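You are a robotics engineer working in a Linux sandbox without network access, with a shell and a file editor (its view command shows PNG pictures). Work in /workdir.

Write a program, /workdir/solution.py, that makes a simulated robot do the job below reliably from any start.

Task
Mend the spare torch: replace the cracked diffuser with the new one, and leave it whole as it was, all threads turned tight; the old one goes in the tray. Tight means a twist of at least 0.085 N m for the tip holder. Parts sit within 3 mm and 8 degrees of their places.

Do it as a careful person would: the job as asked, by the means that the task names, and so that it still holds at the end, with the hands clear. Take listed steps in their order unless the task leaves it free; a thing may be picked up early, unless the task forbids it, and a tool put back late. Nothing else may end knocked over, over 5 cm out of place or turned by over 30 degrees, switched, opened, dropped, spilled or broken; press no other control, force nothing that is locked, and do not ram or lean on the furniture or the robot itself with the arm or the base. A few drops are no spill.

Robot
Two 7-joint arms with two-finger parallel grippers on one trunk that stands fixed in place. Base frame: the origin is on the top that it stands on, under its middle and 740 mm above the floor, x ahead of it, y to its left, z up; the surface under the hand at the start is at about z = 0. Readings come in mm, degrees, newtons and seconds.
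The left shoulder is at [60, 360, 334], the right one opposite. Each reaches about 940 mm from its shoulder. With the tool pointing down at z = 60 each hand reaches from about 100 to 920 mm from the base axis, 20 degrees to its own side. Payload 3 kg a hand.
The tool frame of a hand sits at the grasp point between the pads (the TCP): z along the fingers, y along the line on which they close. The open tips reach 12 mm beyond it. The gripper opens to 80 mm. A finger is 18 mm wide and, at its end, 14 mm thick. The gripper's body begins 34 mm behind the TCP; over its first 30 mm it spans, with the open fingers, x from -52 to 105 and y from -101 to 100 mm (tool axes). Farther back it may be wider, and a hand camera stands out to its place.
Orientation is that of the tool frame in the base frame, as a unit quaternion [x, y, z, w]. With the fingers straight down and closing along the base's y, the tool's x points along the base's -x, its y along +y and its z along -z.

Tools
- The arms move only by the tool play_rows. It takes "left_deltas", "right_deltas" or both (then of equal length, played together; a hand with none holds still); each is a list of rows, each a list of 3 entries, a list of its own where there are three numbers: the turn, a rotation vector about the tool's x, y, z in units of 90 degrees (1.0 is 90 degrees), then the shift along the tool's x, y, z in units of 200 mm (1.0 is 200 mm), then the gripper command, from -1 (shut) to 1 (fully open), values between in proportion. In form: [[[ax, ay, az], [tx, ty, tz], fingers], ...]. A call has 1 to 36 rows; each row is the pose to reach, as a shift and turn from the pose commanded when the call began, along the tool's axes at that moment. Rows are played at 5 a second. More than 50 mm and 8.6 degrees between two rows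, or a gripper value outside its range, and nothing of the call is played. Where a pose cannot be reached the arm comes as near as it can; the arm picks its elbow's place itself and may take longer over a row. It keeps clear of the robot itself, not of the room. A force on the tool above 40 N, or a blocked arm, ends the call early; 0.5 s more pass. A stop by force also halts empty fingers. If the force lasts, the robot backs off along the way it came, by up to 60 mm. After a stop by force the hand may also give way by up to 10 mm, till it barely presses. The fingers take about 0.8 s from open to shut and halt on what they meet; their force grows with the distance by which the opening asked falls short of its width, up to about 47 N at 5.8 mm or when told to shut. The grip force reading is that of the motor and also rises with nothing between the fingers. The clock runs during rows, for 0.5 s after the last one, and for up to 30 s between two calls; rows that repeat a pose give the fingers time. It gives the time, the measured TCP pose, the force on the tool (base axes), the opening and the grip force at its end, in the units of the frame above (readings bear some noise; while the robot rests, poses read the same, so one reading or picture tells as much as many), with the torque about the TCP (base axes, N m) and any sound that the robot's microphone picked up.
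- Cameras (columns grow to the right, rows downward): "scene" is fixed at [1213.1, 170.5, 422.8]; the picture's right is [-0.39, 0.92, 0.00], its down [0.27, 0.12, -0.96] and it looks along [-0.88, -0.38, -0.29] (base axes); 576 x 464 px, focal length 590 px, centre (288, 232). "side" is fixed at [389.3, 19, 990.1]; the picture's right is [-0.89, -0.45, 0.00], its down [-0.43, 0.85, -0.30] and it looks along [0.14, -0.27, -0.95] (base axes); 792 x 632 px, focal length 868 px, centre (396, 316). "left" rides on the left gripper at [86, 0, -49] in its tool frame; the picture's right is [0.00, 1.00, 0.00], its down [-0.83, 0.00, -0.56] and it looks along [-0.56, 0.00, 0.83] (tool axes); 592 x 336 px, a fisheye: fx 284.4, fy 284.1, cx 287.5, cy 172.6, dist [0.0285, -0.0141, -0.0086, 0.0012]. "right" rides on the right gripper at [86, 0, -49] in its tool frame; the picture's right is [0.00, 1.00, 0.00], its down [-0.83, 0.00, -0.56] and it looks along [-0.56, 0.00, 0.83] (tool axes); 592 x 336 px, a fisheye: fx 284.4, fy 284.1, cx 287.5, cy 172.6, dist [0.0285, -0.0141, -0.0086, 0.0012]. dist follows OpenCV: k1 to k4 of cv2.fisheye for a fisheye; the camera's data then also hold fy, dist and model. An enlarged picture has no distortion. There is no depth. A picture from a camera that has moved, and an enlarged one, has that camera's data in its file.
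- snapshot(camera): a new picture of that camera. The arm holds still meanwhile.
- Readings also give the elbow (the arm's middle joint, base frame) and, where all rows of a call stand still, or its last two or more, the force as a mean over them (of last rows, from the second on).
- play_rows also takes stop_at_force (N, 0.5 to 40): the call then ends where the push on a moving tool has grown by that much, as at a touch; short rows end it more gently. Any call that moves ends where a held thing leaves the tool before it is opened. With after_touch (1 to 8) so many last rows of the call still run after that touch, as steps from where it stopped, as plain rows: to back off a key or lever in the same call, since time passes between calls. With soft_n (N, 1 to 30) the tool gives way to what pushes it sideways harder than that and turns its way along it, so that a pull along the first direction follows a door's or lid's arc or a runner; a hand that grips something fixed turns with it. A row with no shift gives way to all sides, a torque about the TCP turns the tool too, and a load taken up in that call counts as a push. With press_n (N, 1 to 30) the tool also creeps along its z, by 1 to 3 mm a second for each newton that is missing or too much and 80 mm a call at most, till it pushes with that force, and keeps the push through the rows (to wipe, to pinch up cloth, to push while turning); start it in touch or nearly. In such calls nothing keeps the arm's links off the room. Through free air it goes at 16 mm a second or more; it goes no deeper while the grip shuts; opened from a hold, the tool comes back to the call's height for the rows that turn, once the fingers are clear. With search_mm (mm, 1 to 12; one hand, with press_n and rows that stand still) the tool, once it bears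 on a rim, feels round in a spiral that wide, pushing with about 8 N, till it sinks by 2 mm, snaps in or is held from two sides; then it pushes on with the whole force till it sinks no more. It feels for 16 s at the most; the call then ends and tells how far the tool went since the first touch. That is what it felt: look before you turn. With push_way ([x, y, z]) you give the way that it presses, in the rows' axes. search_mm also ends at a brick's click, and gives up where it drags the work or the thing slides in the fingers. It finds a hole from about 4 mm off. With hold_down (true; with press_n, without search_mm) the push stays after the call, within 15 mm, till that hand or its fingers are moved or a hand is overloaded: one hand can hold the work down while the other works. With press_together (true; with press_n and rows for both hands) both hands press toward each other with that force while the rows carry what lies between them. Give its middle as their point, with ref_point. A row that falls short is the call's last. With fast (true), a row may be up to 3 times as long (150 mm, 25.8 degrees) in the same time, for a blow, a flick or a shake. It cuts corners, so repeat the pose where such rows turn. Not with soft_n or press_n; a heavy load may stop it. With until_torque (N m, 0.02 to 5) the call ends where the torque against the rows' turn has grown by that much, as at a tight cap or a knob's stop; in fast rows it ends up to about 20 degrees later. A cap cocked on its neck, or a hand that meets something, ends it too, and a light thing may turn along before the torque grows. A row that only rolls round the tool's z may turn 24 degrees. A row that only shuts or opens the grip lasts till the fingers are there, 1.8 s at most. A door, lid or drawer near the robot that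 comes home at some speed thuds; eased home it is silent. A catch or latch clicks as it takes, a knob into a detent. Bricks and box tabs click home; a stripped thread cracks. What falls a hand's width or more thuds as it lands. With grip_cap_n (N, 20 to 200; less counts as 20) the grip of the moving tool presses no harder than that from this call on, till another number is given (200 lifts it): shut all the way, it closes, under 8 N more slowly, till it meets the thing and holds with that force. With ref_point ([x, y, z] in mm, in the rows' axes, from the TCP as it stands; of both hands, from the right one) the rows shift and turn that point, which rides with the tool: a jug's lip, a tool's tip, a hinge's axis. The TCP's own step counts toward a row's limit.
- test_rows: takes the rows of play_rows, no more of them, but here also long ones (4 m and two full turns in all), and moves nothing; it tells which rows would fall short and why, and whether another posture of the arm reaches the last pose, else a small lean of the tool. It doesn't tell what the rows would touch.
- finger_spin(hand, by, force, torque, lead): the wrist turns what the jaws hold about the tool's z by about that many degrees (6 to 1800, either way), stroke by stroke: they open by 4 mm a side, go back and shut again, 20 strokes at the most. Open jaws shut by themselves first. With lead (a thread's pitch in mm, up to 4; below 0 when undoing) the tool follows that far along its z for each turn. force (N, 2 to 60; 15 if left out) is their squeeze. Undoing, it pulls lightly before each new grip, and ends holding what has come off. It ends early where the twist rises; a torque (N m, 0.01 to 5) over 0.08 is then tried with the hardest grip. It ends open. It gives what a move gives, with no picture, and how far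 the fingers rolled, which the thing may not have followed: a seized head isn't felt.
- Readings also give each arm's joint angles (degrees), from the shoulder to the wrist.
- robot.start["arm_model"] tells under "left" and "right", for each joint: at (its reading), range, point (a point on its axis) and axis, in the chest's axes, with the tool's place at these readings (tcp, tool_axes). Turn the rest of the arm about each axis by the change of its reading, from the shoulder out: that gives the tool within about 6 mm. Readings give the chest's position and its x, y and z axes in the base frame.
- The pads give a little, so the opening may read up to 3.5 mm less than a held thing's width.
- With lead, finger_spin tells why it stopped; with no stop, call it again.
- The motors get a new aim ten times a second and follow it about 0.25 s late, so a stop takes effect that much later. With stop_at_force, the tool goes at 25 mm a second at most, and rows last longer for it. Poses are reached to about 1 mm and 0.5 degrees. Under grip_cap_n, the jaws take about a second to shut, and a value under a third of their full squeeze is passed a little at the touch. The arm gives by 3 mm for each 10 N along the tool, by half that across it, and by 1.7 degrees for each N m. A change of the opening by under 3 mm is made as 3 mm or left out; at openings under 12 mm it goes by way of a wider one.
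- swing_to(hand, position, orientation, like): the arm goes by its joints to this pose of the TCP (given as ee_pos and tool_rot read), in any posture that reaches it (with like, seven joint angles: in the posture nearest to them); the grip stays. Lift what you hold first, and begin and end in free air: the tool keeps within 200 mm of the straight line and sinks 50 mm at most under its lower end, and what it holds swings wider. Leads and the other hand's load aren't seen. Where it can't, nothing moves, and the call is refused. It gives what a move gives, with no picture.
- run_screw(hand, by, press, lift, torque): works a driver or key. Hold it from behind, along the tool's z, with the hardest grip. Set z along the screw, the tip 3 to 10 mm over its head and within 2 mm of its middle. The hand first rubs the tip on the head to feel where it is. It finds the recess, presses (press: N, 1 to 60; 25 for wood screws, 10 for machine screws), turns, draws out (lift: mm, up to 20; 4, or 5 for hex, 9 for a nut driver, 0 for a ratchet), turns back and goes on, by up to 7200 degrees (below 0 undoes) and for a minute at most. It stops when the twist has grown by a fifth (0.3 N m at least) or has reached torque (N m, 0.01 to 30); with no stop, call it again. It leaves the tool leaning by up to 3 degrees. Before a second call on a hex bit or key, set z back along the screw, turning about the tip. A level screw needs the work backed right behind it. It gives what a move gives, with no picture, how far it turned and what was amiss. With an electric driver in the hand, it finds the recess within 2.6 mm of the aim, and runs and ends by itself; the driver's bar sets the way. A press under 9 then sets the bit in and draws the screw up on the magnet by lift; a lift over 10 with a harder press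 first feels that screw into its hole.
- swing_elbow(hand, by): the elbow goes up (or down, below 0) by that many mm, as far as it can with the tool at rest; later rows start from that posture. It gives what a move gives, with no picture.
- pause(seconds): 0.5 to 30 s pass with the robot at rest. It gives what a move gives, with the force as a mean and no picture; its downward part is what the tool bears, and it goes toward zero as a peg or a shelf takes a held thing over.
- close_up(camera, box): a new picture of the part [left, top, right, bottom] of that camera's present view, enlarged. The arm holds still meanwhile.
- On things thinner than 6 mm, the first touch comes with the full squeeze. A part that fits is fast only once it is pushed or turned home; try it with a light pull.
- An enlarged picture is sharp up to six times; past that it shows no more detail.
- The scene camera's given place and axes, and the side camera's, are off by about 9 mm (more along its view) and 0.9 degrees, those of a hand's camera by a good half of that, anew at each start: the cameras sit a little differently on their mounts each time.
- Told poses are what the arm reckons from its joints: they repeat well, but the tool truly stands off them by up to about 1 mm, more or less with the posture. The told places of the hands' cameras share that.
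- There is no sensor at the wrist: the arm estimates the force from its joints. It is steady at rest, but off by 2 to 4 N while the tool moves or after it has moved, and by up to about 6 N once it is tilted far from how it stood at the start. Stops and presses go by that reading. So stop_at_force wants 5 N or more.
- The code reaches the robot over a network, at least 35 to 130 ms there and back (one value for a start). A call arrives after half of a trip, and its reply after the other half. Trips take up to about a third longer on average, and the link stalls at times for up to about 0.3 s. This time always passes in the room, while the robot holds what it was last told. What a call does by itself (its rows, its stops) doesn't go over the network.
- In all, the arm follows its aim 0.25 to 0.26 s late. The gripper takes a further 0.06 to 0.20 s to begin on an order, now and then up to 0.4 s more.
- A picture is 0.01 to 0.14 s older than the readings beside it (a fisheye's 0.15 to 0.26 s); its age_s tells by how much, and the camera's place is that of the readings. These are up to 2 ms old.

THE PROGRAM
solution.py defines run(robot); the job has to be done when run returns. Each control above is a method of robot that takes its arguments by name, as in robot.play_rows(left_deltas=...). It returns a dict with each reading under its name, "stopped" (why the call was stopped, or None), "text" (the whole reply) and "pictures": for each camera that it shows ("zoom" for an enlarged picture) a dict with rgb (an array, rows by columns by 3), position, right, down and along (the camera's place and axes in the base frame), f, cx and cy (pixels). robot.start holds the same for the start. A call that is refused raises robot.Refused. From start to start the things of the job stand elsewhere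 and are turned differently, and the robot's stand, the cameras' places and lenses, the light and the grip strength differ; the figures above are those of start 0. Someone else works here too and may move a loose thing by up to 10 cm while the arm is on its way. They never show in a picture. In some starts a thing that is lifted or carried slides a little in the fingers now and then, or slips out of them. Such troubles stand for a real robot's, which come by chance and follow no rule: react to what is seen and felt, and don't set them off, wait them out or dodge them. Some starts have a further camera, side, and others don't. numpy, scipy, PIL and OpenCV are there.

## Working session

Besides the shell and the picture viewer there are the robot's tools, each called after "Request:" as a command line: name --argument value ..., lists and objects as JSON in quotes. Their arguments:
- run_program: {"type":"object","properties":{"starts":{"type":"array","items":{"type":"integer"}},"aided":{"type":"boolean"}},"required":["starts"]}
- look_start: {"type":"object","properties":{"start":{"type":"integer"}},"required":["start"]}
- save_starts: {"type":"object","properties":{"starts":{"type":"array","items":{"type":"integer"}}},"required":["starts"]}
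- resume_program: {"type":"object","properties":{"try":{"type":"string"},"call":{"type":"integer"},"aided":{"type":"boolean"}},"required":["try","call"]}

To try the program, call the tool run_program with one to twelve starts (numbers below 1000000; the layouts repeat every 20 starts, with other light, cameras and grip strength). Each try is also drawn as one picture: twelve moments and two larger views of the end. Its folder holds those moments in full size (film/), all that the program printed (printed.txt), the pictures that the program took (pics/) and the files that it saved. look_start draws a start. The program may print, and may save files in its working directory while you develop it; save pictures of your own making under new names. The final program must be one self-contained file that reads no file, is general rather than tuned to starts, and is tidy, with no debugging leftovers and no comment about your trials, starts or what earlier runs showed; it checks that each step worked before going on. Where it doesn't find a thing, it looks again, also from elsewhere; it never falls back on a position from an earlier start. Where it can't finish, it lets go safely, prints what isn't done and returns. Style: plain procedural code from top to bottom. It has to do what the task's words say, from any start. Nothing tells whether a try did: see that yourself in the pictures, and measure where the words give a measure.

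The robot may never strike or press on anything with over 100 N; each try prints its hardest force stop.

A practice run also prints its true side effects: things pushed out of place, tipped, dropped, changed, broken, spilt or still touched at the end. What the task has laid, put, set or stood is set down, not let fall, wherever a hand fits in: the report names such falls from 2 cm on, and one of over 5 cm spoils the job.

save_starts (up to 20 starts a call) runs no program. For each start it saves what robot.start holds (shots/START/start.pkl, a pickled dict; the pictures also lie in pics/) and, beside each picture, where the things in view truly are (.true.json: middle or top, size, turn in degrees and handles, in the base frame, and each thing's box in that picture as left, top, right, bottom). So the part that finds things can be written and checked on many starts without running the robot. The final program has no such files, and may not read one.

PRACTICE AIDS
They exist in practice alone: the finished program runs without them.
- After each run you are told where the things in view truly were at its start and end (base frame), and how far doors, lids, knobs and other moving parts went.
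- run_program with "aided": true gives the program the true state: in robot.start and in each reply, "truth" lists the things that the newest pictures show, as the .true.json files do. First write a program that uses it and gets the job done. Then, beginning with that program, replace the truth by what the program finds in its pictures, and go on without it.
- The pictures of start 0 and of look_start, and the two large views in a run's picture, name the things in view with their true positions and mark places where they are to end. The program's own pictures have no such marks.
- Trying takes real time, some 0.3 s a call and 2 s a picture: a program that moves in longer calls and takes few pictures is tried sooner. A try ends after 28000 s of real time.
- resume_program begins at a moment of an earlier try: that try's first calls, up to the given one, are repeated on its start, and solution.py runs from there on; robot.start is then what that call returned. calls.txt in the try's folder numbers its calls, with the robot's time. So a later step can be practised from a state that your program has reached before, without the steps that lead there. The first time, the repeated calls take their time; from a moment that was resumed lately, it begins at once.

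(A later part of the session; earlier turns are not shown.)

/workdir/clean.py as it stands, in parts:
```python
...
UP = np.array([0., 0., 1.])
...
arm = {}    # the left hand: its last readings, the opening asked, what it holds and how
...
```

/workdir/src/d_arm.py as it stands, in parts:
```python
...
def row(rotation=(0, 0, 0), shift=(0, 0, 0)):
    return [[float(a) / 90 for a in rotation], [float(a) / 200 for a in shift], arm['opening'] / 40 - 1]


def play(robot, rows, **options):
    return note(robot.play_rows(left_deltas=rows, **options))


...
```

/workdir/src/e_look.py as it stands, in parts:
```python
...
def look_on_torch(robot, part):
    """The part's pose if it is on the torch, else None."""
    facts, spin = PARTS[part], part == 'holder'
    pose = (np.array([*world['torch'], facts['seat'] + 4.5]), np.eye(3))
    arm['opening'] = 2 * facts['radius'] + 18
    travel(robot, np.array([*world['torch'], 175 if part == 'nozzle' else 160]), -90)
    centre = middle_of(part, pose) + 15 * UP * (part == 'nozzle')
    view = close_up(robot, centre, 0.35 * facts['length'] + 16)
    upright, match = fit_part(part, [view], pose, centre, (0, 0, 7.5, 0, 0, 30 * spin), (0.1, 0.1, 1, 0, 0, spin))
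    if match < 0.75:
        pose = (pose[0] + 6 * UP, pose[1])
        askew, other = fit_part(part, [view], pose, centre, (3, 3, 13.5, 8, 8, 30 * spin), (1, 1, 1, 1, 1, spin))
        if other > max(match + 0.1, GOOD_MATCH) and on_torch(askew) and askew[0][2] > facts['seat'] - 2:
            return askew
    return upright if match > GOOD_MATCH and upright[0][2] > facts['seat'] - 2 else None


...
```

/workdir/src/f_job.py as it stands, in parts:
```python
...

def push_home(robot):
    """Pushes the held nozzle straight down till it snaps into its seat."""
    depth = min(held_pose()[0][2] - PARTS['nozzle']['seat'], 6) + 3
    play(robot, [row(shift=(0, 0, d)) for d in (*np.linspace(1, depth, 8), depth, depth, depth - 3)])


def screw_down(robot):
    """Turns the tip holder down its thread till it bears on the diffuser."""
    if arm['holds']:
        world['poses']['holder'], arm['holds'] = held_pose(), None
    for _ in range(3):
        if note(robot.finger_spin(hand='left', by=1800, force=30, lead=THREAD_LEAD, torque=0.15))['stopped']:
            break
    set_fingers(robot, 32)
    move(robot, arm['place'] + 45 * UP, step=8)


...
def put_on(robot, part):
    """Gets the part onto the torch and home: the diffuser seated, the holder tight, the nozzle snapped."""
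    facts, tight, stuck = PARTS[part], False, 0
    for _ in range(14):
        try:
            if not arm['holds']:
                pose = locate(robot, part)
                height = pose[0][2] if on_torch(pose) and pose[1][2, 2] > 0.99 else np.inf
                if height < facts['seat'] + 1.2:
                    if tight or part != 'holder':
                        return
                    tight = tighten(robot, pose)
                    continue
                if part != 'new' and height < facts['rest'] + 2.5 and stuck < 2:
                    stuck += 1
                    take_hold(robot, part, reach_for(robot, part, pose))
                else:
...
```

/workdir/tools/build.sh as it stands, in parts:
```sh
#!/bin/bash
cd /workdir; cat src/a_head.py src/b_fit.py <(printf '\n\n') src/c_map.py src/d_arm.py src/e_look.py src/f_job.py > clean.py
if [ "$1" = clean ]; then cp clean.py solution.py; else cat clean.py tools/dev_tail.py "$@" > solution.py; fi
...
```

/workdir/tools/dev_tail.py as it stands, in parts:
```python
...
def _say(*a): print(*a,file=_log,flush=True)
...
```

```bash
cd /workdir && ls runs | tail -8; sed 's/ q=\[[^]]*\]//' runs/014_start1/log.txt | cut -c1-230 | head -190
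```

```text
013_start1
013_start2
013_start4
013_start9
014_start0
014_start1
014_start2
014_start3
  #1 play_rows t=2.0 p=[567.7, 125.6, 416.3] yaw=-0.0 z=[-0.11  0.  ] F=[-0.7, 1.1, 1.6] Tz=0.01 o=79.9 g=0.0   
  #2 play_rows t=5.6 p=[449.5, 79.6, 349.7] yaw=-90.1 z=[0.08 0.24] F=[-0.9, 3.7, 2.1] Tz=0.17 o=79.9 g=0.0   
   wide001
> calibrate_camera [] t=5.6 call=4
  #5 play_rows t=9.4 p=[414.0, -88.5, 251.0] yaw=-89.8 z=[-0.08 -0.24] F=[0.8, 3.0, 0.8] Tz=-0.02 o=79.9 g=0.0   
   fit002 mouth (27, 27, 13.5, 0, 0, 0) -> [415.76 -86.28  57.33] ax [0.62 0.16] spin 0.0 match 0.99 (1.8s)
  #8 play_rows t=16.0 p=[417.0, -85.5, 170.2] yaw=180.0 z=[-0.23  0.11] F=[1.0, 1.3, 1.4] Tz=0.0 o=79.9 g=0.1   
   fit003 mouth (18, 18, 13.5, 0, 0, 0) -> [428.45 -80.66  57.96] ax [ 0.55 -0.53] spin 0.0 match 1.00 (1.2s)
  #11 play_rows t=22.0 p=[416.7, -86.2, 169.5] yaw=-90.3 z=[ 0.08 -0.08] F=[-2.4, 2.2, 1.0] Tz=-0.03 o=79.9 g=0.1   
   fit004 mouth (18, 18, 13.5, 0, 0, 0) -> [416.5  -85.84  57.87] ax [0.64 0.09] spin 0.0 match 0.99 (1.1s)
  #14 play_rows t=27.8 p=[416.8, -86.1, 170.1] yaw=0.2 z=[0.11 0.11] F=[0.2, 1.0, 1.0] Tz=-0.06 o=79.9 g=0.1   
   fit005 mouth (18, 18, 13.5, 0, 0, 0) -> [421.61 -98.1   57.87] ax [-0.04  0.27] spin 0.0 match 0.99 (1.1s)
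  #17 play_rows t=33.6 p=[456.8, -86.4, 179.8] yaw=-90.2 z=[-0.08  0.08] F=[0.6, 2.3, 0.4] Tz=0.0 o=79.9 g=0.1   
   fit006 mouth (18, 18, 13.5, 0, 0, 0) -> [416.12 -86.22  57.9 ] ax [0.54 0.21] spin 0.0 match 0.99 (1.2s)
  #20 play_rows t=37.3 p=[375.9, -85.4, 179.9] yaw=-90.0 z=[ 0.16 -0.16] F=[-0.9, 1.0, 2.5] Tz=-0.01 o=79.9 g=0.1   
   fit007 mouth (18, 18, 13.5, 0, 0, 0) -> [416.44 -85.73  57.41] ax [0.69 0.08] spin 0.1 match 0.98 (1.1s)
< mount [-4.12  7.7   3.46 -0.51  0.18  0.21] [425.41 -89.61]
> survey [] t=37.3 call=22
  #23 play_rows t=41.0 p=[376.3, -85.4, 250.5] yaw=-90.0 z=[ 0.08 -0.08] F=[0.3, 2.0, 1.5] Tz=-0.02 o=79.9 g=0.1   
  #24 play_rows t=42.7 p=[395.1, 20.1, 329.2] yaw=-90.2 z=[ 0.16 -0.16] F=[0.8, 1.0, 1.1] Tz=-0.06 o=79.9 g=0.0   
   wide008
  #27 play_rows t=45.1 p=[395.1, 20.0, 329.1] yaw=-90.2 z=[ 0.08 -0.08] F=[1.0, 0.6, 1.4] Tz=-0.05 o=79.9 g=0.1   
  #28 play_rows t=47.3 p=[545.8, -108.9, 328.8] yaw=-89.6 z=[-0.24  0.08] F=[0.5, 3.0, 1.5] Tz=0.01 o=79.9 g=0.0   
   wide009
> locate ['new'] t=47.3 call=30
  #31 play_rows t=52.2 p=[288.3, -88.2, 329.4] yaw=-90.3 z=[ 0.16 -0.  ] F=[-0.4, 1.6, 1.1] Tz=-0.02 o=36.2 g=0.0   
  #32 play_rows t=54.8 p=[288.4, -88.6, 164.8] yaw=-89.8 z=[0.08 0.24] F=[-1.1, 3.4, 1.3] Tz=0.01 o=36.2 g=0.0   
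   fit010 new (18, 18, 0, 0, 0, 0) -> [292.06 -86.19   0.  ] ax [0. 0.] spin 0.0 match 0.86 (0.7s)
< locate new [292.06 -86.19   0.  ] [0. 0. 1.]
> take_off ['nozzle'] t=54.8 call=34
> locate ['nozzle'] t=54.8 call=34
  #35 play_rows t=58.0 p=[288.6, -88.0, 174.6] yaw=-89.8 z=[-0.32 -0.16] F=[-0.7, 0.2, 2.0] Tz=-0.08 o=43.2 g=0.1   
  #36 play_rows t=59.7 p=[425.6, -89.9, 175.4] yaw=-89.8 z=[-0.    0.16] F=[-1.5, 1.8, 1.9] Tz=0.05 o=43.2 g=0.2   
   fit011 nozzle (0, 0, 7.5, 0, 0, 0) -> [425.22 -89.33  54.16] ax [0. 0.] spin 0.0 match 0.92 (0.4s)
< locate nozzle [425.22 -89.33  54.16] [0. 0. 1.]
> pick_up ['nozzle'] t=59.7 call=38
  #39 play_rows t=62.7 p=[424.6, -89.2, 175.6] yaw=-90.3 z=[0.08 0.08] F=[-1.2, 3.5, 0.3] Tz=-0.02 o=43.2 g=0.1   
  #40 play_rows t=63.6 p=[425.6, -88.9, 166.2] yaw=-89.8 z=[-0.32 -0.16] F=[0.2, 2.5, 2.2] Tz=-0.05 o=43.2 g=0.1   
  #41 play_rows t=67.2 p=[425.5, -89.9, 113.5] yaw=-89.8 z=[ 0.41 -0.24] F=[-0.8, 1.7, 2.5] Tz=-0.04 o=43.2 g=0.0 {'stop_at_force': 7}  
  #42 play_rows t=68.6 p=[425.4, -89.9, 113.5] yaw=-89.8 z=[-0.08  0.08] F=[-0.7, 2.8, 2.6] Tz=-0.06 o=24.7 g=44.0 {'grip_cap_n': 200}  
  #43 play_rows t=73.2 p=[425.1, -89.5, 223.1] yaw=-89.8 z=[ 0.32 -0.16] F=[-0.4, 1.7, -1.6] Tz=-0.12 o=24.7 g=44.6   ['heard: pop']
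> look_in_hand [] t=73.2 call=43
   fit012 nozzle (0, 1.5, 27, 0, 0, 0) -> [425.33 -89.72 164.64] ax [-0.4   0.23] spin 30.3 match 0.90 (1.0s)
< in hand [-0.17  0.03 58.36] lean 0.1 moved 1.2
> set_down [] t=73.2 call=45
  #46 play_rows t=77.4 p=[425.7, 26.6, 223.0] yaw=-89.8 z=[-0.16 -0.  ] F=[-1.4, 2.8, 1.0] Tz=-0.08 o=24.7 g=44.0   
  #47 play_rows t=79.6 p=[426.5, 25.9, 86.2] yaw=-89.8 z=[0.24 0.24] F=[0.4, 2.2, 0.6] Tz=-0.09 o=24.7 g=43.6   
> look_in_hand [] t=79.6 call=47
   fit013 nozzle (0, 1.5, 27, 0, 0, 0) -> [426.62  26.04  27.64] ax [-0.3  -0.19] spin 30.2 match 0.85 (1.1s)
< in hand [-0.03  0.02 58.66] lean 0.1 moved 0.3
  #50 play_rows t=85.8 p=[426.8, 26.0, 59.5] yaw=-90.3 z=[-0.16  0.  ] F=[-1.2, 0.4, 1.2] Tz=-0.01 o=24.7 g=44.1 {'stop_at_force': 7} stopped in row 16 (left hand): the force on the tool changed by as much as was asked; the comman
> release [] t=85.8 call=50
  #51 play_rows t=86.6 p=[426.7, 25.8, 61.0] yaw=-90.3 z=[-0.24 -0.08] F=[-0.7, 0.5, -0.6] Tz=0.06 o=24.7 g=44.3   
  #52 play_rows t=87.8 p=[426.7, 25.8, 61.0] yaw=-90.3 z=[-0.24 -0.08] F=[-0.9, 0.5, 0.3] Tz=0.06 o=40.6 g=0.0   
  #53 play_rows t=89.9 p=[426.4, 26.0, 109.5] yaw=-90.3 z=[-0.24 -0.08] F=[-0.1, 1.1, 1.7] Tz=-0.07 o=40.6 g=0.1   
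> locate ['nozzle'] t=89.9 call=53
  #54 play_rows t=91.6 p=[425.8, 26.0, 165.5] yaw=-90.3 z=[ 0.4  -0.24] F=[-0.2, 0.5, 0.5] Tz=-0.03 o=43.7 g=0.1   
  #55 play_rows t=92.5 p=[426.5, 25.0, 165.2] yaw=-89.8 z=[0.08 0.24] F=[-0.1, 0.7, 0.4] Tz=-0.08 o=43.7 g=0.0   
   fit014 nozzle (18, 18, 0, 0, 0, 0) -> [426.5   25.68   0.  ] ax [0. 0.] spin 0.0 match 0.86 (1.3s)
< locate nozzle [426.5   25.68   0.  ] [0. 0. 1.]
> take_off ['holder'] t=92.5 call=57
> locate ['holder'] t=92.5 call=57
  #58 play_rows t=96.8 p=[425.3, -89.6, 164.9] yaw=-89.8 z=[-0.    0.16] F=[-0.1, 2.7, 2.2] Tz=0.04 o=33.6 g=0.1   
  #59 play_rows t=97.8 p=[425.6, -89.4, 159.8] yaw=-90.3 z=[-0.32 -0.16] F=[0.4, 1.1, 2.1] Tz=0.06 o=33.6 g=0.0   
   fit015 holder (0, 0, 7.5, 0, 0, 30) -> [425.35 -89.26  96.29] ax [0. 0.] spin 29.9 match 0.94 (0.5s)
< locate holder [425.35 -89.26  96.29] [0. 0. 1.]
> pick_up ['holder'] t=97.8 call=61
  #62 play_rows t=100.8 p=[425.6, -89.6, 164.0] yaw=-90.3 z=[0.08 0.24] F=[1.4, 2.9, 1.3] Tz=0.04 o=33.6 g=0.1   
  #63 play_rows t=101.8 p=[425.6, -89.3, 164.6] yaw=-89.8 z=[ 0.41 -0.24] F=[0.2, 0.2, 0.8] Tz=0.01 o=33.6 g=0.2   
  #64 play_rows t=105.4 p=[425.1, -88.6, 109.8] yaw=-89.8 z=[-0.32 -0.16] F=[-0.2, 0.2, 1.1] Tz=-0.01 o=33.6 g=0.0 {'stop_at_force': 7}  
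  #65 finger_spin t=170.2 p=[425.3, -88.6, 112.7] yaw=80.3 z=[-0.22 -0.63] F=[-1.1, 2.4, 0.4] Tz=-0.02 o=22.6 g=0.0 {'by': -1800, 'force': 30, 'lead': -1.25}  ['fingers rolled: -890.0', 'strokes: 6']
  #66 finger_spin t=227.2 p=[425.4, -89.6, 119.4] yaw=80.3 z=[ 0.09 -0.82] F=[0.2, 1.9, 0.5] Tz=-0.06 o=13.4 g=26.5 {'by': -1800, 'force': 30, 'lead': -1.25} it has come off its thread and is still held ['fingers rolled: -720.0', 
  #67 play_rows t=228.2 p=[425.4, -89.5, 119.4] yaw=80.3 z=[ 0.09 -0.82] F=[0.1, 1.4, 0.5] Tz=-0.06 o=13.4 g=26.6 {'grip_cap_n': 200}  
  #68 play_rows t=230.0 p=[425.2, -89.6, 146.3] yaw=80.5 z=[-0.31  0.19] F=[-0.6, 1.7, 0.4] Tz=-0.06 o=13.4 g=26.5   
> look_in_hand [] t=230.0 call=68
   fit016 holder (0, 1.5, 22.0, 0, 0, 30) -> [425.21 -89.61 133.56] ax [ 0.28 -1.04] spin 20.0 match 0.76 (0.7s)
   fit017 holder (4.5, 0, 22.0, 0, 32, 16) -> [425.42 -89.34 132.9 ] ax [0.68 1.65] spin 19.2 match 0.80 (1.4s)
< in hand [-0.03  0.03 12.84] lean 0.8 moved 1.2
> set_down [] t=230.0 call=70
  #71 play_rows t=239.6 p=[347.2, -146.4, 146.3] yaw=-85.5 z=[ 0.01 -0.16] F=[-0.6, 1.7, 1.9] Tz=-0.03 o=13.4 g=27.4   
  #72 play_rows t=241.4 p=[337.5, -151.9, 146.4] yaw=-105.2 z=[ 0.07 -0.09] F=[-0.4, 2.6, 1.5] Tz=-0.01 o=13.4 g=26.9   
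  #73 play_rows t=243.4 p=[338.1, -152.0, 41.3] yaw=-104.8 z=[-0.09 -0.07] F=[-0.1, 1.5, 0.9] Tz=0.04 o=13.4 g=27.0   
> look_in_hand [] t=243.4 call=73
   fit018 holder (0, 1.5, 22.0, 0, 0, 30) -> [ 338.2  -151.99   28.6 ] ax [0.12 0.86] spin 14.9 match 0.85 (0.7s)
< in hand [ 0.05  0.12 12.8 ] lean 0.8 moved 0.1
  #76 play_rows t=249.3 p=[338.3, -153.0, 13.4] yaw=-105.0 z=[ 0.07 -0.09] F=[-1.3, 2.7, 1.9] Tz=-0.08 o=13.4 g=26.4 {'stop_at_force': 7} stopped in row 18 (left hand): the force on the tool changed by as much as was asked; the co
> release [] t=249.3 call=76
  #77 play_rows t=250.1 p=[338.3, -152.8, 14.6] yaw=-105.0 z=[ 0.07 -0.09] F=[-1.4, 2.7, 0.7] Tz=-0.09 o=13.4 g=26.8   
  #78 play_rows t=251.3 p=[338.3, -152.7, 14.6] yaw=-105.0 z=[ 0.07 -0.09] F=[-1.7, 2.4, 1.0] Tz=-0.09 o=29.5 g=0.0   
  #79 play_rows t=253.5 p=[337.9, -152.5, 66.2] yaw=-105.0 z=[ 0.07 -0.09] F=[-0.1, 1.7, -1.2] Tz=0.01 o=29.5 g=0.1   
> locate ['holder'] t=253.5 call=79
  #80 play_rows t=255.5 p=[337.7, -152.5, 165.0] yaw=-105.0 z=[ 0.07 -0.09] F=[-0.4, 1.8, 0.6] Tz=-0.06 o=33.6 g=0.1   
  #81 play_rows t=256.9 p=[338.8, -153.5, 165.2] yaw=-89.8 z=[0.08 0.57] F=[-1.3, 2.5, 1.2] Tz=-0.08 o=33.6 g=0.0   
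   fit019 holder (18, 18, 0, 0, 0, 30) -> [ 338.26 -152.91   -0.  ] ax [0. 0.] spin 15.0 match 0.96 (1.1s)
< locate holder [ 338.26 -152.91   -0.  ] [0. 0. 1.]
> take_off ['old'] t=256.9 call=83
> locate ['old'] t=256.9 call=83
  #84 play_rows t=261.0 p=[425.2, -89.5, 164.3] yaw=-90.1 z=[-0.   -0.16] F=[-0.7, 2.3, 2.4] Tz=-0.02 o=36.5 g=0.1   
  #85 play_rows t=261.9 p=[425.4, -89.7, 159.8] yaw=-90.1 z=[-0.   -0.16] F=[0.2, 2.7, 0.1] Tz=-0.02 o=36.5 g=0.0   
   fit020 old (0, 0, 7.5, 0, 0, 0) -> [425.04 -89.83  71.44] ax [0. 0.] spin 0.0 match 0.67 (0.3s)
   fit021 old (3, 3, 13.5, 8, 8, 0) -> [425.05 -90.    71.17] ax [-0.13 -0.03] spin 0.0 match 0.68 (1.4s)
< locate old [425.04 -89.83  71.44] [0. 0. 1.]
> pick_up ['old'] t=261.9 call=87
  #88 play_rows t=266.2 p=[425.4, -89.7, 159.9] yaw=-90.1 z=[-0.   -0.16] F=[0.2, 2.8, 0.3] Tz=-0.03 o=36.5 g=0.1   
  #89 play_rows t=267.4 p=[425.4, -89.4, 123.5] yaw=-90.2 z=[-0.32  0.16] F=[0.7, 1.5, 1.5] Tz=-0.04 o=36.5 g=0.0   
  #90 play_rows t=269.8 p=[424.9, -90.2, 92.7] yaw=-90.1 z=[0.41 0.24] F=[-0.3, 0.2, 2.9] Tz=0.02 o=36.5 g=0.1 {'stop_at_force': 7}  
  #91 play_rows t=271.6 p=[425.0, -90.2, 92.6] yaw=-90.1 z=[0.4  0.08] F=[-0.2, 0.3, 2.8] Tz=0.01 o=17.3 g=28.7 {'grip_cap_n': 30}  
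  #92 play_rows t=274.6 p=[424.9, -90.0, 153.2] yaw=-90.1 z=[-0.32  0.16] F=[-1.7, 1.7, 0.5] Tz=-0.08 o=17.3 g=29.2   
> look_in_hand [] t=274.6 call=92
   fit022 old (0, 1.5, 13.200000000000001, 0, 0, 0) -> [424.57 -89.89 132.24] ax [ 0.43 -0.12] spin 30.0 match 0.78 (0.4s)
   fit023 old (4.5, 0, 13.200000000000001, 0, 32, 0) -> [424.56 -89.96 132.17] ax [ 0.44 -0.28] spin 30.0 match 0.79 (0.9s)
< in hand [ 0.04 -0.21 20.96] lean 0.1 moved 0.4
  #95 play_rows t=279.6 p=[655.3, -45.2, 153.5] yaw=-90.1 z=[-0.   -0.32] F=[-1.4, 2.5, 0.9] Tz=-0.05 o=17.3 g=29.6   
  #96 play_rows t=280.8 p=[654.2, -46.0, 129.7] yaw=-89.6 z=[0.57 0.08] F=[-0.3, 1.2, -0.4] Tz=0.12 o=17.3 g=28.8   
   wide024
> set_down [] t=280.8 call=98
  #99 play_rows t=283.5 p=[654.8, -39.5, 130.0] yaw=-90.2 z=[-0.24  0.08] F=[1.8, 2.3, 0.9] Tz=0.05 o=17.3 g=29.0   
  #100 play_rows t=285.1 p=[653.4, -38.9, 53.3] yaw=-90.2 z=[-0.24  0.08] F=[-0.7, 3.0, 0.3] Tz=0.03 o=17.3 g=28.6   
> look_in_hand [] t=285.1 call=100
   fit025 old (0, 1.5, 13.200000000000001, 0, 0, 0) -> [653.28 -38.69  32.64] ax [ 0.35 -0.01] spin 30.0 match 0.80 (0.5s)
   fit026 old (4.5, 0, 13.200000000000001, 0, 32, 0) -> [653.29 -38.66  32.65] ax [ 0.35 -0.05] spin 30.0 match 0.80 (0.8s)
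< in hand [ 0.08 -0.21 20.97] lean 0.1 moved 0.0
  #103 play_rows t=291.6 p=[654.5, -39.3, 24.3] yaw=-90.1 z=[-0.   -0.16] F=[0.1, 2.9, 3.0] Tz=-0.08 o=17.3 g=28.7 {'stop_at_force': 7} stopped in row 17 (left hand): the force on the tool changed by as much as was asked; the comm
> release [] t=291.6 call=103
  #104 play_rows t=292.3 p=[654.4, -39.3, 25.4] yaw=-90.1 z=[-0.   -0.16] F=[0.2, 2.9, 1.5] Tz=-0.06 o=17.3 g=29.3   
  #105 play_rows t=293.5 p=[654.4, -39.3, 25.4] yaw=-90.1 z=[-0.   -0.16] F=[0.2, 2.9, 1.8] Tz=-0.06 o=33.4 g=0.0   
  #106 play_rows t=295.1 p=[654.1, -39.1, 52.3] yaw=-90.1 z=[-0.   -0.16] F=[-1.8, 2.6, 0.7] Tz=-0.05 o=33.4 g=0.2   
> locate ['old'] t=295.1 call=106
  #107 play_rows t=297.3 p=[654.4, -39.4, 165.2] yaw=-90.1 z=[ 0.16 -0.  ] F=[1.6, 1.6, 0.4] Tz=-0.05 o=36.2 g=0.0   
  #108 play_rows t=298.3 p=[654.5, -39.5, 165.0] yaw=-90.2 z=[-0.08  0.41] F=[2.2, 1.8, 0.2] Tz=-0.02 o=36.2 g=0.1   
   fit027 old (18, 18, 0, 0, 0, 0) -> [654.16 -38.27   4.  ] ax [0. 0.] spin 0.0 match 0.78 (0.8s)
< locate old [654.16 -38.27   4.  ] [0. 0. 1.]
> put_on ['new'] t=298.3 call=110
> locate ['new'] t=298.3 call=110
  #111 play_rows t=303.9 p=[291.4, -88.2, 165.2] yaw=-89.8 z=[0. 0.] F=[0.5, 2.0, 0.8] Tz=-0.13 o=36.2 g=0.0   
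   fit028 new (18, 18, 0, 0, 0, 0) -> [291.84 -86.01   0.  ] ax [0. 0.] spin 0.0 match 0.87 (0.8s)
< locate new [291.84 -86.01   0.  ] [0. 0. 1.]
> pick_up ['new'] t=303.9 call=113
  #114 play_rows t=307.3 p=[292.0, -86.0, 164.9] yaw=-89.8 z=[-0.16 -0.  ] F=[-1.4, 2.4, 0.7] Tz=-0.09 o=36.2 g=0.0   
  #115 play_rows t=309.3 p=[292.3, -86.1, 52.2] yaw=-89.8 z=[ 0.32 -0.32] F=[-0.8, 2.5, 0.9] Tz=-0.05 o=36.2 g=0.1   
   fit029 new (6, 6, 0, 0, 0, 0) -> [292.05 -86.06   0.  ] ax [0. 0.] spin 0.0 match 0.79 (0.6s)
  #118 play_rows t=313.5 p=[292.2, -86.1, 21.0] yaw=-89.8 z=[-0.16 -0.  ] F=[-0.1, 0.8, 0.6] Tz=0.01 o=36.2 g=0.0 {'stop_at_force': 7}  
  #119 play_rows t=315.2 p=[292.2, -86.0, 21.0] yaw=-89.8 z=[-0.16 -0.  ] F=[0.0, 0.7, 0.8] Tz=0.01 o=17.3 g=29.3 {'grip_cap_n': 30}  
  #120 play_rows t=317.0 p=[292.3, -86.7, 48.8] yaw=-89.8 z=[-0.16 -0.  ] F=[1.0, 2.1, 2.0] Tz=0.04 o=17.3 g=29.2   
> look_in_hand [] t=317.0 call=120
   fit030 new (0, 1.5, 13.200000000000001, 0, 0, 0) -> [292.13 -87.45  27.42] ax [-0.02 -0.02] spin 30.2 match 0.69 (0.4s)
   fit031 new (4.5, 0, 13.200000000000001, 0, 32, 0) -> [292.13 -87.52  27.32] ax [-0.08 -0.31] spin 30.2 match 0.70 (0.9s)
< in hand [-0.76 -0.04 21.28] lean -0.0 moved 0.8
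> insert [] t=317.0 call=122
  #123 play_rows t=321.9 p=[291.1, -86.2, 153.5] yaw=-89.9 z=[0.24 0.41] F=[0.1, 2.3, 0.9] Tz=-0.17 o=17.3 g=29.5   
  #124 play_rows t=323.6 p=[426.2, -89.0, 153.4] yaw=-90.2 z=[ 0.08 -0.24] F=[0.7, 1.7, 1.3] Tz=-0.08 o=17.3 g=29.0   
> look_in_hand [] t=323.6 call=124
   fit032 new (0, 1.5, 13.200000000000001, 0, 0, 0) -> [425.74 -90.04 132.05] ax [-0.19  0.24] spin 30.0 match 0.69 (0.4s)
   fit033 new (4.5, 0, 13.200000000000001, 0, 32, 0) -> [425.74 -90.01 131.94] ax [-0.11 -0.38] spin 30.0 match 0.70 (0.9s)
< in hand [-0.85 -0.08 21.35] lean -0.0 moved 0.1
  #127 play_rows t=327.5 p=[425.7, -89.1, 131.2] yaw=-90.2 z=[ 0.08 -0.24] F=[1.2, 1.6, -0.5] Tz=0.0 o=17.3 g=29.3   
  #128 play_rows t=333.5 p=[425.3, -88.9, 93.6] yaw=-90.1 z=[-0.24  0.08] F=[1.6, 2.8, 1.5] Tz=0.0 o=17.3 g=29.6 {'stop_at_force': 7}  
  #129 play_rows t=335.1 p=[425.5, -89.2, 93.2] yaw=-89.7 z=[0.16 0.49] F=[0.6, 2.8, 2.8] Tz=-0.05 o=17.3 g=28.8 {'stop_at_force': 7} stopped in row 4 (left hand): the force on the tool changed by as much as was asked; the command
> look_in_hand [] t=335.1 call=129
   fit034 new (0, 1.5, 13.200000000000001, 0, 0, 0) -> [425.51 -90.17  71.71] ax [-0.45 -0.47] spin 30.5 match 0.67 (0.4s)
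   fit035 new (4.5, 0, 13.200000000000001, 0, 32, 0) -> [425.46 -90.12  71.58] ax [-0.28 -1.36] spin 30.5 match 0.70 (0.9s)
< in hand [-1.04 -0.04 21.48] lean 0.0 moved 0.2
> release [] t=335.1 call=131
  #132 play_rows t=338.3 p=[425.5, -89.3, 94.4] yaw=-89.7 z=[0.08 0.41] F=[1.0, 1.9, 0.6] Tz=-0.07 o=17.3 g=29.1   
  #133 play_rows t=339.7 p=[425.5, -89.3, 94.4] yaw=-89.7 z=[0.08 0.41] F=[0.9, 1.8, 1.0] Tz=-0.08 o=33.4 g=0.1   
  #134 play_rows t=341.3 p=[425.6, -89.0, 120.7] yaw=-89.7 z=[-0.24  0.08] F=[0.7, 1.5, 1.6] Tz=-0.02 o=33.4 g=0.1   
> locate ['new'] t=341.3 call=134
  #135 play_rows t=342.7 p=[425.5, -88.8, 160.4] yaw=-89.6 z=[ 0.16 -0.32] F=[0.1, 0.3, 1.7] Tz=0.02 o=36.2 g=0.1   
  #136 play_rows t=343.7 p=[425.1, -89.3, 159.7] yaw=-90.0 z=[0.16 0.16] F=[-0.8, 1.8, 1.2] Tz=-0.09 o=36.2 g=0.1   
   fit036 new (0, 0, 7.5, 0, 0, 0) -> [425.51 -89.35  71.46] ax [0. 0.] spin 0.0 match 0.74 (0.4s)
   fit037 new (3, 3, 13.5, 8, 8, 0) -> [425.56 -89.28  71.72] ax [-0.1   0.32] spin 0.0 match 0.72 (1.3s)
< locate new [425.51 -89.35  71.46] [0. 0. 1.]
> put_on ['holder'] t=343.7 call=138
> locate ['holder'] t=343.7 call=138
  #139 play_rows t=347.8 p=[425.7, -89.9, 164.5] yaw=-90.0 z=[0.16 0.16] F=[-0.8, 2.4, 1.5] Tz=-0.09 o=33.4 g=0.0   
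  #140 play_rows t=349.4 p=[338.0, -152.9, 166.0] yaw=-89.8 z=[-0.24 -0.08] F=[-0.5, 1.3, 0.9] Tz=-0.01 o=33.4 g=0.0   
   fit038 holder (18, 18, 0, 0, 0, 30) -> [ 338.19 -153.04   -0.  ] ax [0. 0.] spin 15.2 match 0.97 (1.1s)
< locate holder [ 338.19 -153.04   -0.  ] [0. 0. 1.]
> pick_up ['holder'] t=349.4 call=142
  #143 play_rows t=353.6 p=[338.1, -152.8, 165.9] yaw=-104.5 z=[-0.09 -0.07] F=[1.0, 2.0, 1.8] Tz=-0.06 o=33.4 g=0.1   
  #144 play_rows t=355.3 p=[338.2, -152.6, 68.2] yaw=-105.1 z=[-0.04 -0.32] F=[1.0, 1.6, 0.0] Tz=0.14 o=33.4 g=0.1   
   fit039 holder (6, 6, 0, 0, 0, 0) -> [ 338.21 -153.02   -0.  ] ax [0. 0.] spin 15.2 match 0.96 (0.5s)
  #147 play_rows t=360.6 p=[338.2, -153.1, 13.6] yaw=-105.1 z=[0.13 0.39] F=[1.2, 0.6, 1.5] Tz=0.0 o=33.4 g=0.1 {'stop_at_force': 7}  
  #148 play_rows t=362.0 p=[338.2, -153.1, 13.5] yaw=-105.1 z=[0.13 0.39] F=[0.9, 0.6, 1.4] Tz=0.01 o=13.2 g=44.0 {'grip_cap_n': 200}  
  #149 play_rows t=363.7 p=[338.0, -152.7, 41.9] yaw=-105.1 z=[-0.32  0.04] F=[-0.4, 1.5, 0.8] Tz=-0.06 o=13.2 g=44.0   
> look_in_hand [] t=363.7 call=149
   fit040 holder (0, 1.5, 22.0, 0, 0, 30) -> [ 338.16 -152.68   28.2 ] ax [0.06 0.42] spin 15.0 match 0.82 (0.7s)
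< in hand [ 0.14  0.1  13.6 ] lean 0.4 moved 0.2
> insert [] t=363.7 call=151
  #152 play_rows t=367.9 p=[337.8, -153.0, 146.2] yaw=-105.1 z=[ 0.12 -0.34] F=[-0.4, 2.4, 1.2] Tz=0.01 o=13.2 g=44.3   
```

```bash
cd /workdir && sed 's/ q=\[[^]]*\]//' runs/014_start1/log.txt | cut -c1-200 | sed -n '190,330p'
```

```text
  #152 play_rows t=367.9 p=[337.8, -153.0, 146.2] yaw=-105.1 z=[ 0.12 -0.34] F=[-0.4, 2.4, 1.2] Tz=0.01 o=13.2 g=44.3   
  #153 play_rows t=369.5 p=[425.7, -89.3, 145.0] yaw=-90.0 z=[0.08 0.41] F=[-0.2, 2.0, -0.1] Tz=0.05 o=13.2 g=44.2   
> look_in_hand [] t=369.5 call=153
   fit041 holder (0, 1.5, 22.0, 0, 0, 30) -> [425.75 -89.05 131.35] ax [-0.62 -0.02] spin 30.8 match 0.83 (0.7s)
< in hand [ 0.25  0.22 13.55] lean 0.4 moved 0.2
  #156 play_rows t=372.8 p=[424.9, -90.1, 123.9] yaw=-90.0 z=[ 0.08 -0.24] F=[-0.2, 2.4, 2.3] Tz=0.04 o=13.2 g=43.5   
  #157 play_rows t=375.5 p=[425.4, -89.5, 114.7] yaw=-90.0 z=[-0.16  0.  ] F=[0.3, 2.1, 1.9] Tz=-0.05 o=13.2 g=43.8 {'stop_at_force': 7} stopped in row 10 (left hand): the force on the tool changed by
  #158 play_rows t=387.5 p=[425.8, -89.2, 114.6] yaw=-90.6 z=[-0.57 -0.08] F=[-0.8, -0.4, 1.2] Tz=-0.13 o=13.2 g=44.2 {'press_n': 8, 'search_mm': 4, 'push_way': [0.0, 0.0028288486545963794, 0.99999599
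> look_in_hand [] t=387.5 call=158
   fit042 holder (0, 1.5, 22.0, 0, 0, 30) -> [425.83 -88.64 101.29] ax [0.26 0.46] spin 29.7 match 0.79 (0.9s)
   fit043 holder (4.5, 0, 22.0, 0, 32, 16) -> [426.01 -87.94 101.74] ax [0.05 0.26] spin 30.0 match 0.80 (1.5s)
< in hand [ 0.57  0.18 13.3 ] lean 0.4 moved 0.4
> screw_down [] t=387.5 call=160
  #161 finger_spin t=453.0 p=[425.7, -89.5, 115.5] yaw=78.8 z=[-0.22  0.27] F=[0.4, 2.5, 1.4] Tz=-0.03 o=22.3 g=0.0 {'by': 1800, 'force': 30, 'lead': 1.25, 'torque': 0.15}  ['fingers rolled: 1090.0', 
  #162 finger_spin t=495.1 p=[425.7, -89.4, 115.4] yaw=-120.9 z=[-0.45  0.8 ] F=[-0.2, 1.8, 2.0] Tz=-0.19 o=22.1 g=0.1 {'by': 1800, 'force': 30, 'lead': 1.25, 'torque': 0.15} the twist at the wrist ro
  #163 play_rows t=496.3 p=[425.7, -89.4, 115.4] yaw=-120.9 z=[-0.45  0.8 ] F=[-0.4, 1.7, 1.8] Tz=-0.19 o=32.2 g=0.1   
  #164 play_rows t=498.3 p=[425.5, -89.3, 160.3] yaw=-120.9 z=[0.14 0.21] F=[0.0, 2.7, 1.4] Tz=-0.06 o=32.2 g=0.1   
> locate ['holder'] t=498.3 call=164
  #165 play_rows t=500.3 p=[425.4, -89.8, 160.3] yaw=-89.7 z=[-0.32 -0.16] F=[0.4, 1.8, 1.6] Tz=0.04 o=32.2 g=0.2   
   fit044 holder (0, 0, 7.5, 0, 0, 30) -> [425.24 -89.33  96.24] ax [0. 0.] spin 58.3 match 0.98 (0.5s)
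< locate holder [425.24 -89.33  96.24] [0. 0. 1.]
> tighten [] t=500.3 call=167
  #168 play_rows t=503.4 p=[425.5, -89.6, 164.4] yaw=-89.8 z=[0.08 0.08] F=[0.2, 1.9, 2.0] Tz=-0.06 o=32.2 g=0.2   
  #169 play_rows t=505.1 p=[425.9, -89.7, 163.9] yaw=-61.7 z=[ 0.24 -0.27] F=[0.9, 1.3, 2.7] Tz=-0.04 o=32.2 g=0.0   
  #170 play_rows t=508.7 p=[424.7, -89.1, 110.4] yaw=-61.8 z=[-0.04  0.16] F=[-0.7, 1.6, 2.1] Tz=-0.05 o=32.2 g=0.0 {'stop_at_force': 7}  
  #171 play_rows t=509.9 p=[425.2, -88.8, 110.4] yaw=-61.6 z=[-0.2   0.12] F=[1.0, 2.7, 2.7] Tz=0.01 o=13.2 g=43.5 {'grip_cap_n': 40}  
  #172 play_rows t=510.9 p=[425.2, -88.8, 110.4] yaw=-65.2 z=[-0.19  0.12] F=[1.2, 3.5, 0.2] Tz=0.22 o=13.2 g=43.8   
  #173 play_rows t=511.8 p=[425.2, -88.8, 110.7] yaw=-69.1 z=[-0.19  0.13] F=[0.0, 3.3, 0.7] Tz=0.31 o=13.4 g=43.5   
  #174 play_rows t=512.8 p=[425.2, -88.8, 110.7] yaw=-73.0 z=[-0.18  0.14] F=[1.5, 3.8, 0.7] Tz=0.32 o=13.4 g=44.5   
  #175 play_rows t=513.8 p=[425.4, -89.0, 110.7] yaw=-76.9 z=[-0.18  0.14] F=[3.6, 4.0, 1.6] Tz=0.36 o=13.7 g=43.5   
  #176 play_rows t=514.8 p=[425.4, -88.6, 110.7] yaw=-81.0 z=[-0.09  0.07] F=[2.9, 4.6, 3.2] Tz=0.35 o=14.2 g=43.8   
  #177 play_rows t=516.3 p=[424.4, -89.3, 110.4] yaw=-81.5 z=[-0.09  0.07] F=[0.5, 1.4, 2.1] Tz=-0.06 o=32.2 g=0.1   
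  #178 play_rows t=518.3 p=[424.9, -88.7, 155.5] yaw=-81.5 z=[-0.09  0.07] F=[-0.8, 2.6, 1.8] Tz=-0.09 o=32.2 g=0.2   
< tight True
> locate ['holder'] t=518.3 call=178
  #179 play_rows t=519.6 p=[424.7, -89.1, 160.1] yaw=-81.5 z=[-0.09  0.07] F=[-1.1, 2.3, 1.4] Tz=-0.11 o=35.0 g=0.0   
  #180 play_rows t=520.7 p=[425.0, -89.8, 159.6] yaw=-90.2 z=[ 0.08 -0.08] F=[1.9, 3.5, 1.5] Tz=-0.03 o=35.0 g=0.0   
   fit045 holder (0, 0, 7.5, 0, 0, 30) -> [425.25 -89.33  96.25] ax [0. 0.] spin 48.5 match 0.97 (0.5s)
< locate holder [425.25 -89.33  96.25] [0. 0. 1.]
> put_on ['nozzle'] t=520.7 call=182
> locate ['nozzle'] t=520.7 call=182
  #183 play_rows t=523.6 p=[424.9, -89.7, 165.2] yaw=-90.2 z=[ 0.08 -0.08] F=[1.0, 2.3, 0.8] Tz=-0.11 o=43.2 g=0.0   
  #184 play_rows t=525.2 p=[426.9, 26.1, 164.9] yaw=-90.2 z=[ 0.08 -0.24] F=[-0.9, 0.7, 1.7] Tz=-0.09 o=43.2 g=0.0   
   fit046 nozzle (18, 18, 0, 0, 0, 0) -> [426.66  25.66   0.  ] ax [0. 0.] spin 0.0 match 0.89 (1.3s)
< locate nozzle [426.66  25.66   0.  ] [0. 0. 1.]
> pick_up ['nozzle'] t=525.2 call=186
  #187 play_rows t=529.1 p=[427.1, 25.6, 165.0] yaw=-89.6 z=[-0.24  0.24] F=[-0.7, 3.7, 2.2] Tz=-0.2 o=43.2 g=0.0   
  #188 play_rows t=530.5 p=[426.3, 25.9, 112.2] yaw=-90.2 z=[ 0.08 -0.08] F=[1.5, 1.9, 2.5] Tz=-0.1 o=43.2 g=0.1   
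   fit047 nozzle (6, 6, 0, 0, 0, 0) -> [426.58  25.4    0.  ] ax [0. 0.] spin 0.0 match 0.88 (0.9s)
  #191 play_rows t=536.1 p=[426.4, 25.6, 58.8] yaw=-90.2 z=[ 0.08 -0.08] F=[-1.2, 1.6, 2.9] Tz=-0.15 o=43.2 g=0.0 {'stop_at_force': 7}  
  #192 play_rows t=537.5 p=[426.4, 25.7, 58.8] yaw=-90.2 z=[ 0.08 -0.08] F=[-1.0, 1.7, 3.0] Tz=-0.15 o=24.7 g=43.8 {'grip_cap_n': 200}  
  #193 play_rows t=539.2 p=[426.6, 25.1, 87.1] yaw=-90.2 z=[-0.16  0.16] F=[-1.7, 3.2, 0.6] Tz=-0.08 o=24.7 g=43.7   
> look_in_hand [] t=539.2 call=193
   fit048 nozzle (0, 1.5, 27, 0, 0, 0) -> [426.64  25.51  28.54] ax [-0.04 -0.27] spin 29.9 match 0.92 (1.1s)
< in hand [ 0.22  0.24 58.56] lean -0.1 moved 0.5
> insert [] t=539.2 call=195
  #196 play_rows t=544.0 p=[426.1, 25.5, 222.5] yaw=-90.2 z=[0.   0.16] F=[0.1, 2.5, 0.2] Tz=-0.07 o=24.7 g=44.2   
  #197 play_rows t=545.6 p=[425.3, -89.9, 222.4] yaw=-90.0 z=[ 0.24 -0.24] F=[-1.1, 3.1, 2.2] Tz=-0.02 o=24.7 g=44.3   
> look_in_hand [] t=545.6 call=197
   fit049 nozzle (0, 1.5, 27, 0, 0, 0) -> [425.75 -89.4  164.1 ] ax [-0.42  0.05] spin 30.1 match 0.88 (1.2s)
< in hand [ 0.34  0.26 58.4 ] lean -0.1 moved 0.2
  #200 play_rows t=549.3 p=[424.6, -90.2, 201.2] yaw=-90.0 z=[ 0.24 -0.08] F=[-1.5, 0.8, 0.1] Tz=0.03 o=24.7 g=44.4   
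  #201 play_rows t=555.3 p=[424.9, -90.0, 149.9] yaw=-90.0 z=[-0.57 -0.08] F=[1.5, 1.9, 0.2] Tz=-0.02 o=24.7 g=44.3 {'stop_at_force': 7}  
  #202 play_rows t=559.6 p=[424.9, -89.7, 118.5] yaw=-90.0 z=[ 0.16 -0.16] F=[-1.1, 0.8, 1.7] Tz=-0.03 o=24.7 g=43.7 {'stop_at_force': 7} stopped in row 18 (left hand): the force on the tool changed b
> look_in_hand [] t=559.6 call=202
   fit050 nozzle (0, 1.5, 27, 0, 0, 0) -> [425.14 -89.43  59.67] ax [-0.21  0.02] spin 30.0 match 0.90 (1.2s)
< in hand [ 0.37  0.06 58.83] lean -0.1 moved 0.5
> push_home [] t=559.6 call=204
  #205 play_rows t=564.7 p=[425.5, -90.6, 116.6] yaw=-90.1 z=[ 0.24 -0.24] F=[-2.2, 0.0, 8.4] Tz=0.02 o=24.7 g=44.3   
> release [] t=564.7 call=205
  #206 play_rows t=565.5 p=[425.5, -90.5, 116.6] yaw=-90.2 z=[ 0.24 -0.41] F=[-1.2, -0.6, 6.0] Tz=0.03 o=24.7 g=44.1   
  #207 play_rows t=567.1 p=[425.5, -90.5, 116.6] yaw=-90.2 z=[ 0.24 -0.41] F=[-0.4, 0.9, 2.0] Tz=0.03 o=40.6 g=0.0   
  #208 play_rows t=569.3 p=[425.6, -89.7, 165.2] yaw=-90.2 z=[0.16 0.32] F=[0.0, 2.1, -0.8] Tz=-0.1 o=40.6 g=0.0   
> locate ['nozzle'] t=569.3 call=208
  #209 play_rows t=570.5 p=[425.3, -89.6, 174.6] yaw=-90.2 z=[-0.24 -0.08] F=[-0.7, 1.4, 0.8] Tz=-0.05 o=43.7 g=0.1   
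  #210 play_rows t=571.5 p=[425.3, -89.6, 174.6] yaw=-90.2 z=[-0.24 -0.08] F=[-0.9, 1.2, 0.7] Tz=-0.04 o=43.7 g=0.2   
   fit051 nozzle (0, 0, 7.5, 0, 0, 0) -> [425.2  -90.28  58.75] ax [0. 0.] spin 0.0 match 0.73 (0.5s)
   fit052 nozzle (3, 3, 13.5, 8, 8, 0) -> [425.16 -89.34  58.18] ax [ 0.03 -1.24] spin 60.0 match 0.96 (3.3s)
< locate nozzle [425.16 -89.34  58.18] [ 0.   -0.02  1.  ]
  #213 play_rows t=577.8 p=[425.2, -91.0, 175.5] yaw=-89.6 z=[0.16 0.32] F=[-0.5, 1.2, 3.3] Tz=-0.05 o=43.7 g=0.1   
  #214 play_rows t=578.8 p=[425.3, -90.9, 169.8] yaw=-90.2 z=[0.16 0.32] F=[-2.8, 2.8, 1.0] Tz=-0.08 o=43.7 g=0.1   
  #215 play_rows t=582.3 p=[425.6, -90.8, 117.2] yaw=-90.2 z=[ 0.08 -0.41] F=[-0.5, 1.9, 2.2] Tz=0.02 o=43.7 g=0.1 {'stop_at_force': 7}  
  #216 play_rows t=583.7 p=[425.6, -90.8, 117.1] yaw=-90.2 z=[ 0.08 -0.41] F=[0.0, 2.1, 2.3] Tz=0.0 o=24.7 g=43.9 {'grip_cap_n': 200}  
> push_home [] t=583.7 call=216
  #217 play_rows t=586.5 p=[425.7, -91.3, 113.7] yaw=-90.2 z=[ 0.08 -0.41] F=[1.0, 1.7, 5.6] Tz=-0.09 o=24.7 g=44.4   ['heard: snap']
> release [] t=586.5 call=217
  #218 play_rows t=588.0 p=[425.6, -91.2, 113.7] yaw=-90.2 z=[ 0.16 -0.49] F=[2.0, 0.2, 2.6] Tz=-0.07 o=24.7 g=44.2   
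  #219 play_rows t=590.0 p=[425.5, -91.1, 114.4] yaw=-90.2 z=[ 0.16 -0.49] F=[0.0, 2.2, 0.1] Tz=-0.21 o=40.6 g=0.0   
  #220 play_rows t=592.1 p=[425.4, -90.9, 163.9] yaw=-90.1 z=[-0.16 -0.16] F=[-1.4, 1.8, 2.0] Tz=-0.03 o=40.6 g=0.1   
> locate ['nozzle'] t=592.1 call=220
  #221 play_rows t=593.4 p=[425.1, -90.7, 174.8] yaw=-90.2 z=[0.24 0.24] F=[-0.2, 1.8, 1.6] Tz=-0.13 o=43.7 g=0.0   
  #222 play_rows t=594.3 p=[425.7, -90.1, 174.5] yaw=-90.1 z=[-0.24 -0.08] F=[-1.0, 2.1, 2.4] Tz=-0.12 o=43.7 g=0.0   
   fit053 nozzle (0, 0, 7.5, 0, 0, 0) -> [425.43 -90.35  55.34] ax [0. 0.] spin 0.0 match 0.55 (0.4s)
   fit054 nozzle (3, 3, 13.5, 8, 8, 0) -> [425.13 -89.26  54.41] ax [ 0.28 -1.6 ] spin 60.0 match 0.96 (3.1s)
< locate nozzle [425.13 -89.26  54.41] [ 0.   -0.03  1.  ]
  #225 play_rows t=600.2 p=[425.6, -90.0, 174.9] yaw=-90.1 z=[-0.24 -0.08] F=[-0.5, 1.7, 3.8] Tz=-0.15 o=59.5 g=0.1   
  #226 play_rows t=602.8 p=[425.8, -90.1, 300.3] yaw=-90.1 z=[-0.24 -0.08] F=[-1.0, 3.0, 1.2] Tz=-0.03 o=59.5 g=0.1   
```

```bash
cd /workdir && python - <<'EOF'
import re
p='src/f_job.py'; s=open(p).read()
old=s[s.index('def push_home(robot):'):s.index('def screw_down(robot):')]
new='''def push_home(robot):
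    """Pushes the held nozzle down, harder step by step, till it snaps into its seat; then eases off."""
    start = arm['place'][2]
    for depth in range(2, 24, 2):
        reply = play(robot, [row(shift=(0, 0, 2))])
        if reply['stopped']:
            return
        if 'snap' in reply['text'] or reply['left_wrist_force'][2] > 30:
            break
    play(robot, [row(shift=(0, 0, start - arm['place'][2] - depth + 1))] * 2)


'''
s=s.replace(old,new)
s=s.replace("if height < facts['seat'] + 1.2:","if height < facts['seat'] + (1.2 if part == 'holder' else 2.4):")
open(p,'w').write(s)
p='src/e_look.py'; s=open(p).read()
s=s.replace("""    if match < 0.75:
        pose = (pose[0] + 6 * UP, pose[1])""","""    if match < 0.85:
        pose = (pose[0] + 6 * UP, pose[1])""")
open(p,'w').write(s)
EOF
cat > tools/x_test.py <<'EOF'

_done={}
def _HOOK(r,name,kw):
    if not _done and name=='snapshot':
        _done[1]=1
        for rows in ([[[0,0,0],[0,0,0.1*k],1] for k in range(1,4)], [[[0,0,0],[0,1.0*k,0],1] for k in range(1,6)], [[[0,0.3*k,0],[0,0,0],1] for k in range(1,8)]):
            t=r.test_rows(left_deltas=rows); _say('TEST',{k:v for k,v in t.items() if k!='pictures'})
EOF
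tools/build.sh dev tools/x_test.py 2>&1 | tail -3; cat tools/build.sh
```

```text
cat: dev: No such file or directory
1071 clean.py
#!/bin/bash
cd /workdir; cat src/a_head.py src/b_fit.py <(printf '\n\n') src/c_map.py src/d_arm.py src/e_look.py src/f_job.py > clean.py
if [ "$1" = clean ]; then cp clean.py solution.py; else cat clean.py tools/dev_tail.py "$@" > solution.py; fi
python -m py_compile solution.py && wc -l clean.py
```

```bash
cd /workdir && tools/build.sh tools/x_test.py && tail -12 solution.py
```

```text
1071 clean.py
    v=_snap(robot); _n['pic']+=1; pickle.dump(v,open(f"f{_n['pic']:03d}_wide.pkl",'wb')); cv2.imwrite(f"f{_n['pic']:03d}_wide.jpg",v['rgb'][...,::-1]); _say(f"   wide{_n['pic']:03d}"); return v
_run=run
def run(robot):
    try: _run(_Proxy(robot))
    except Exception: _say(traceback.format_exc()); raise

_done={}
def _HOOK(r,name,kw):
    if not _done and name=='snapshot':
        _done[1]=1
        for rows in ([[[0,0,0],[0,0,0.1*k],1] for k in range(1,4)], [[[0,0,0],[0,1.0*k,0],1] for k in range(1,6)], [[[0,0.3*k,0],[0,0,0],1] for k in range(1,8)]):
            t=r.test_rows(left_deltas=rows); _say('TEST',{k:v for k,v in t.items() if k!='pictures'})
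```

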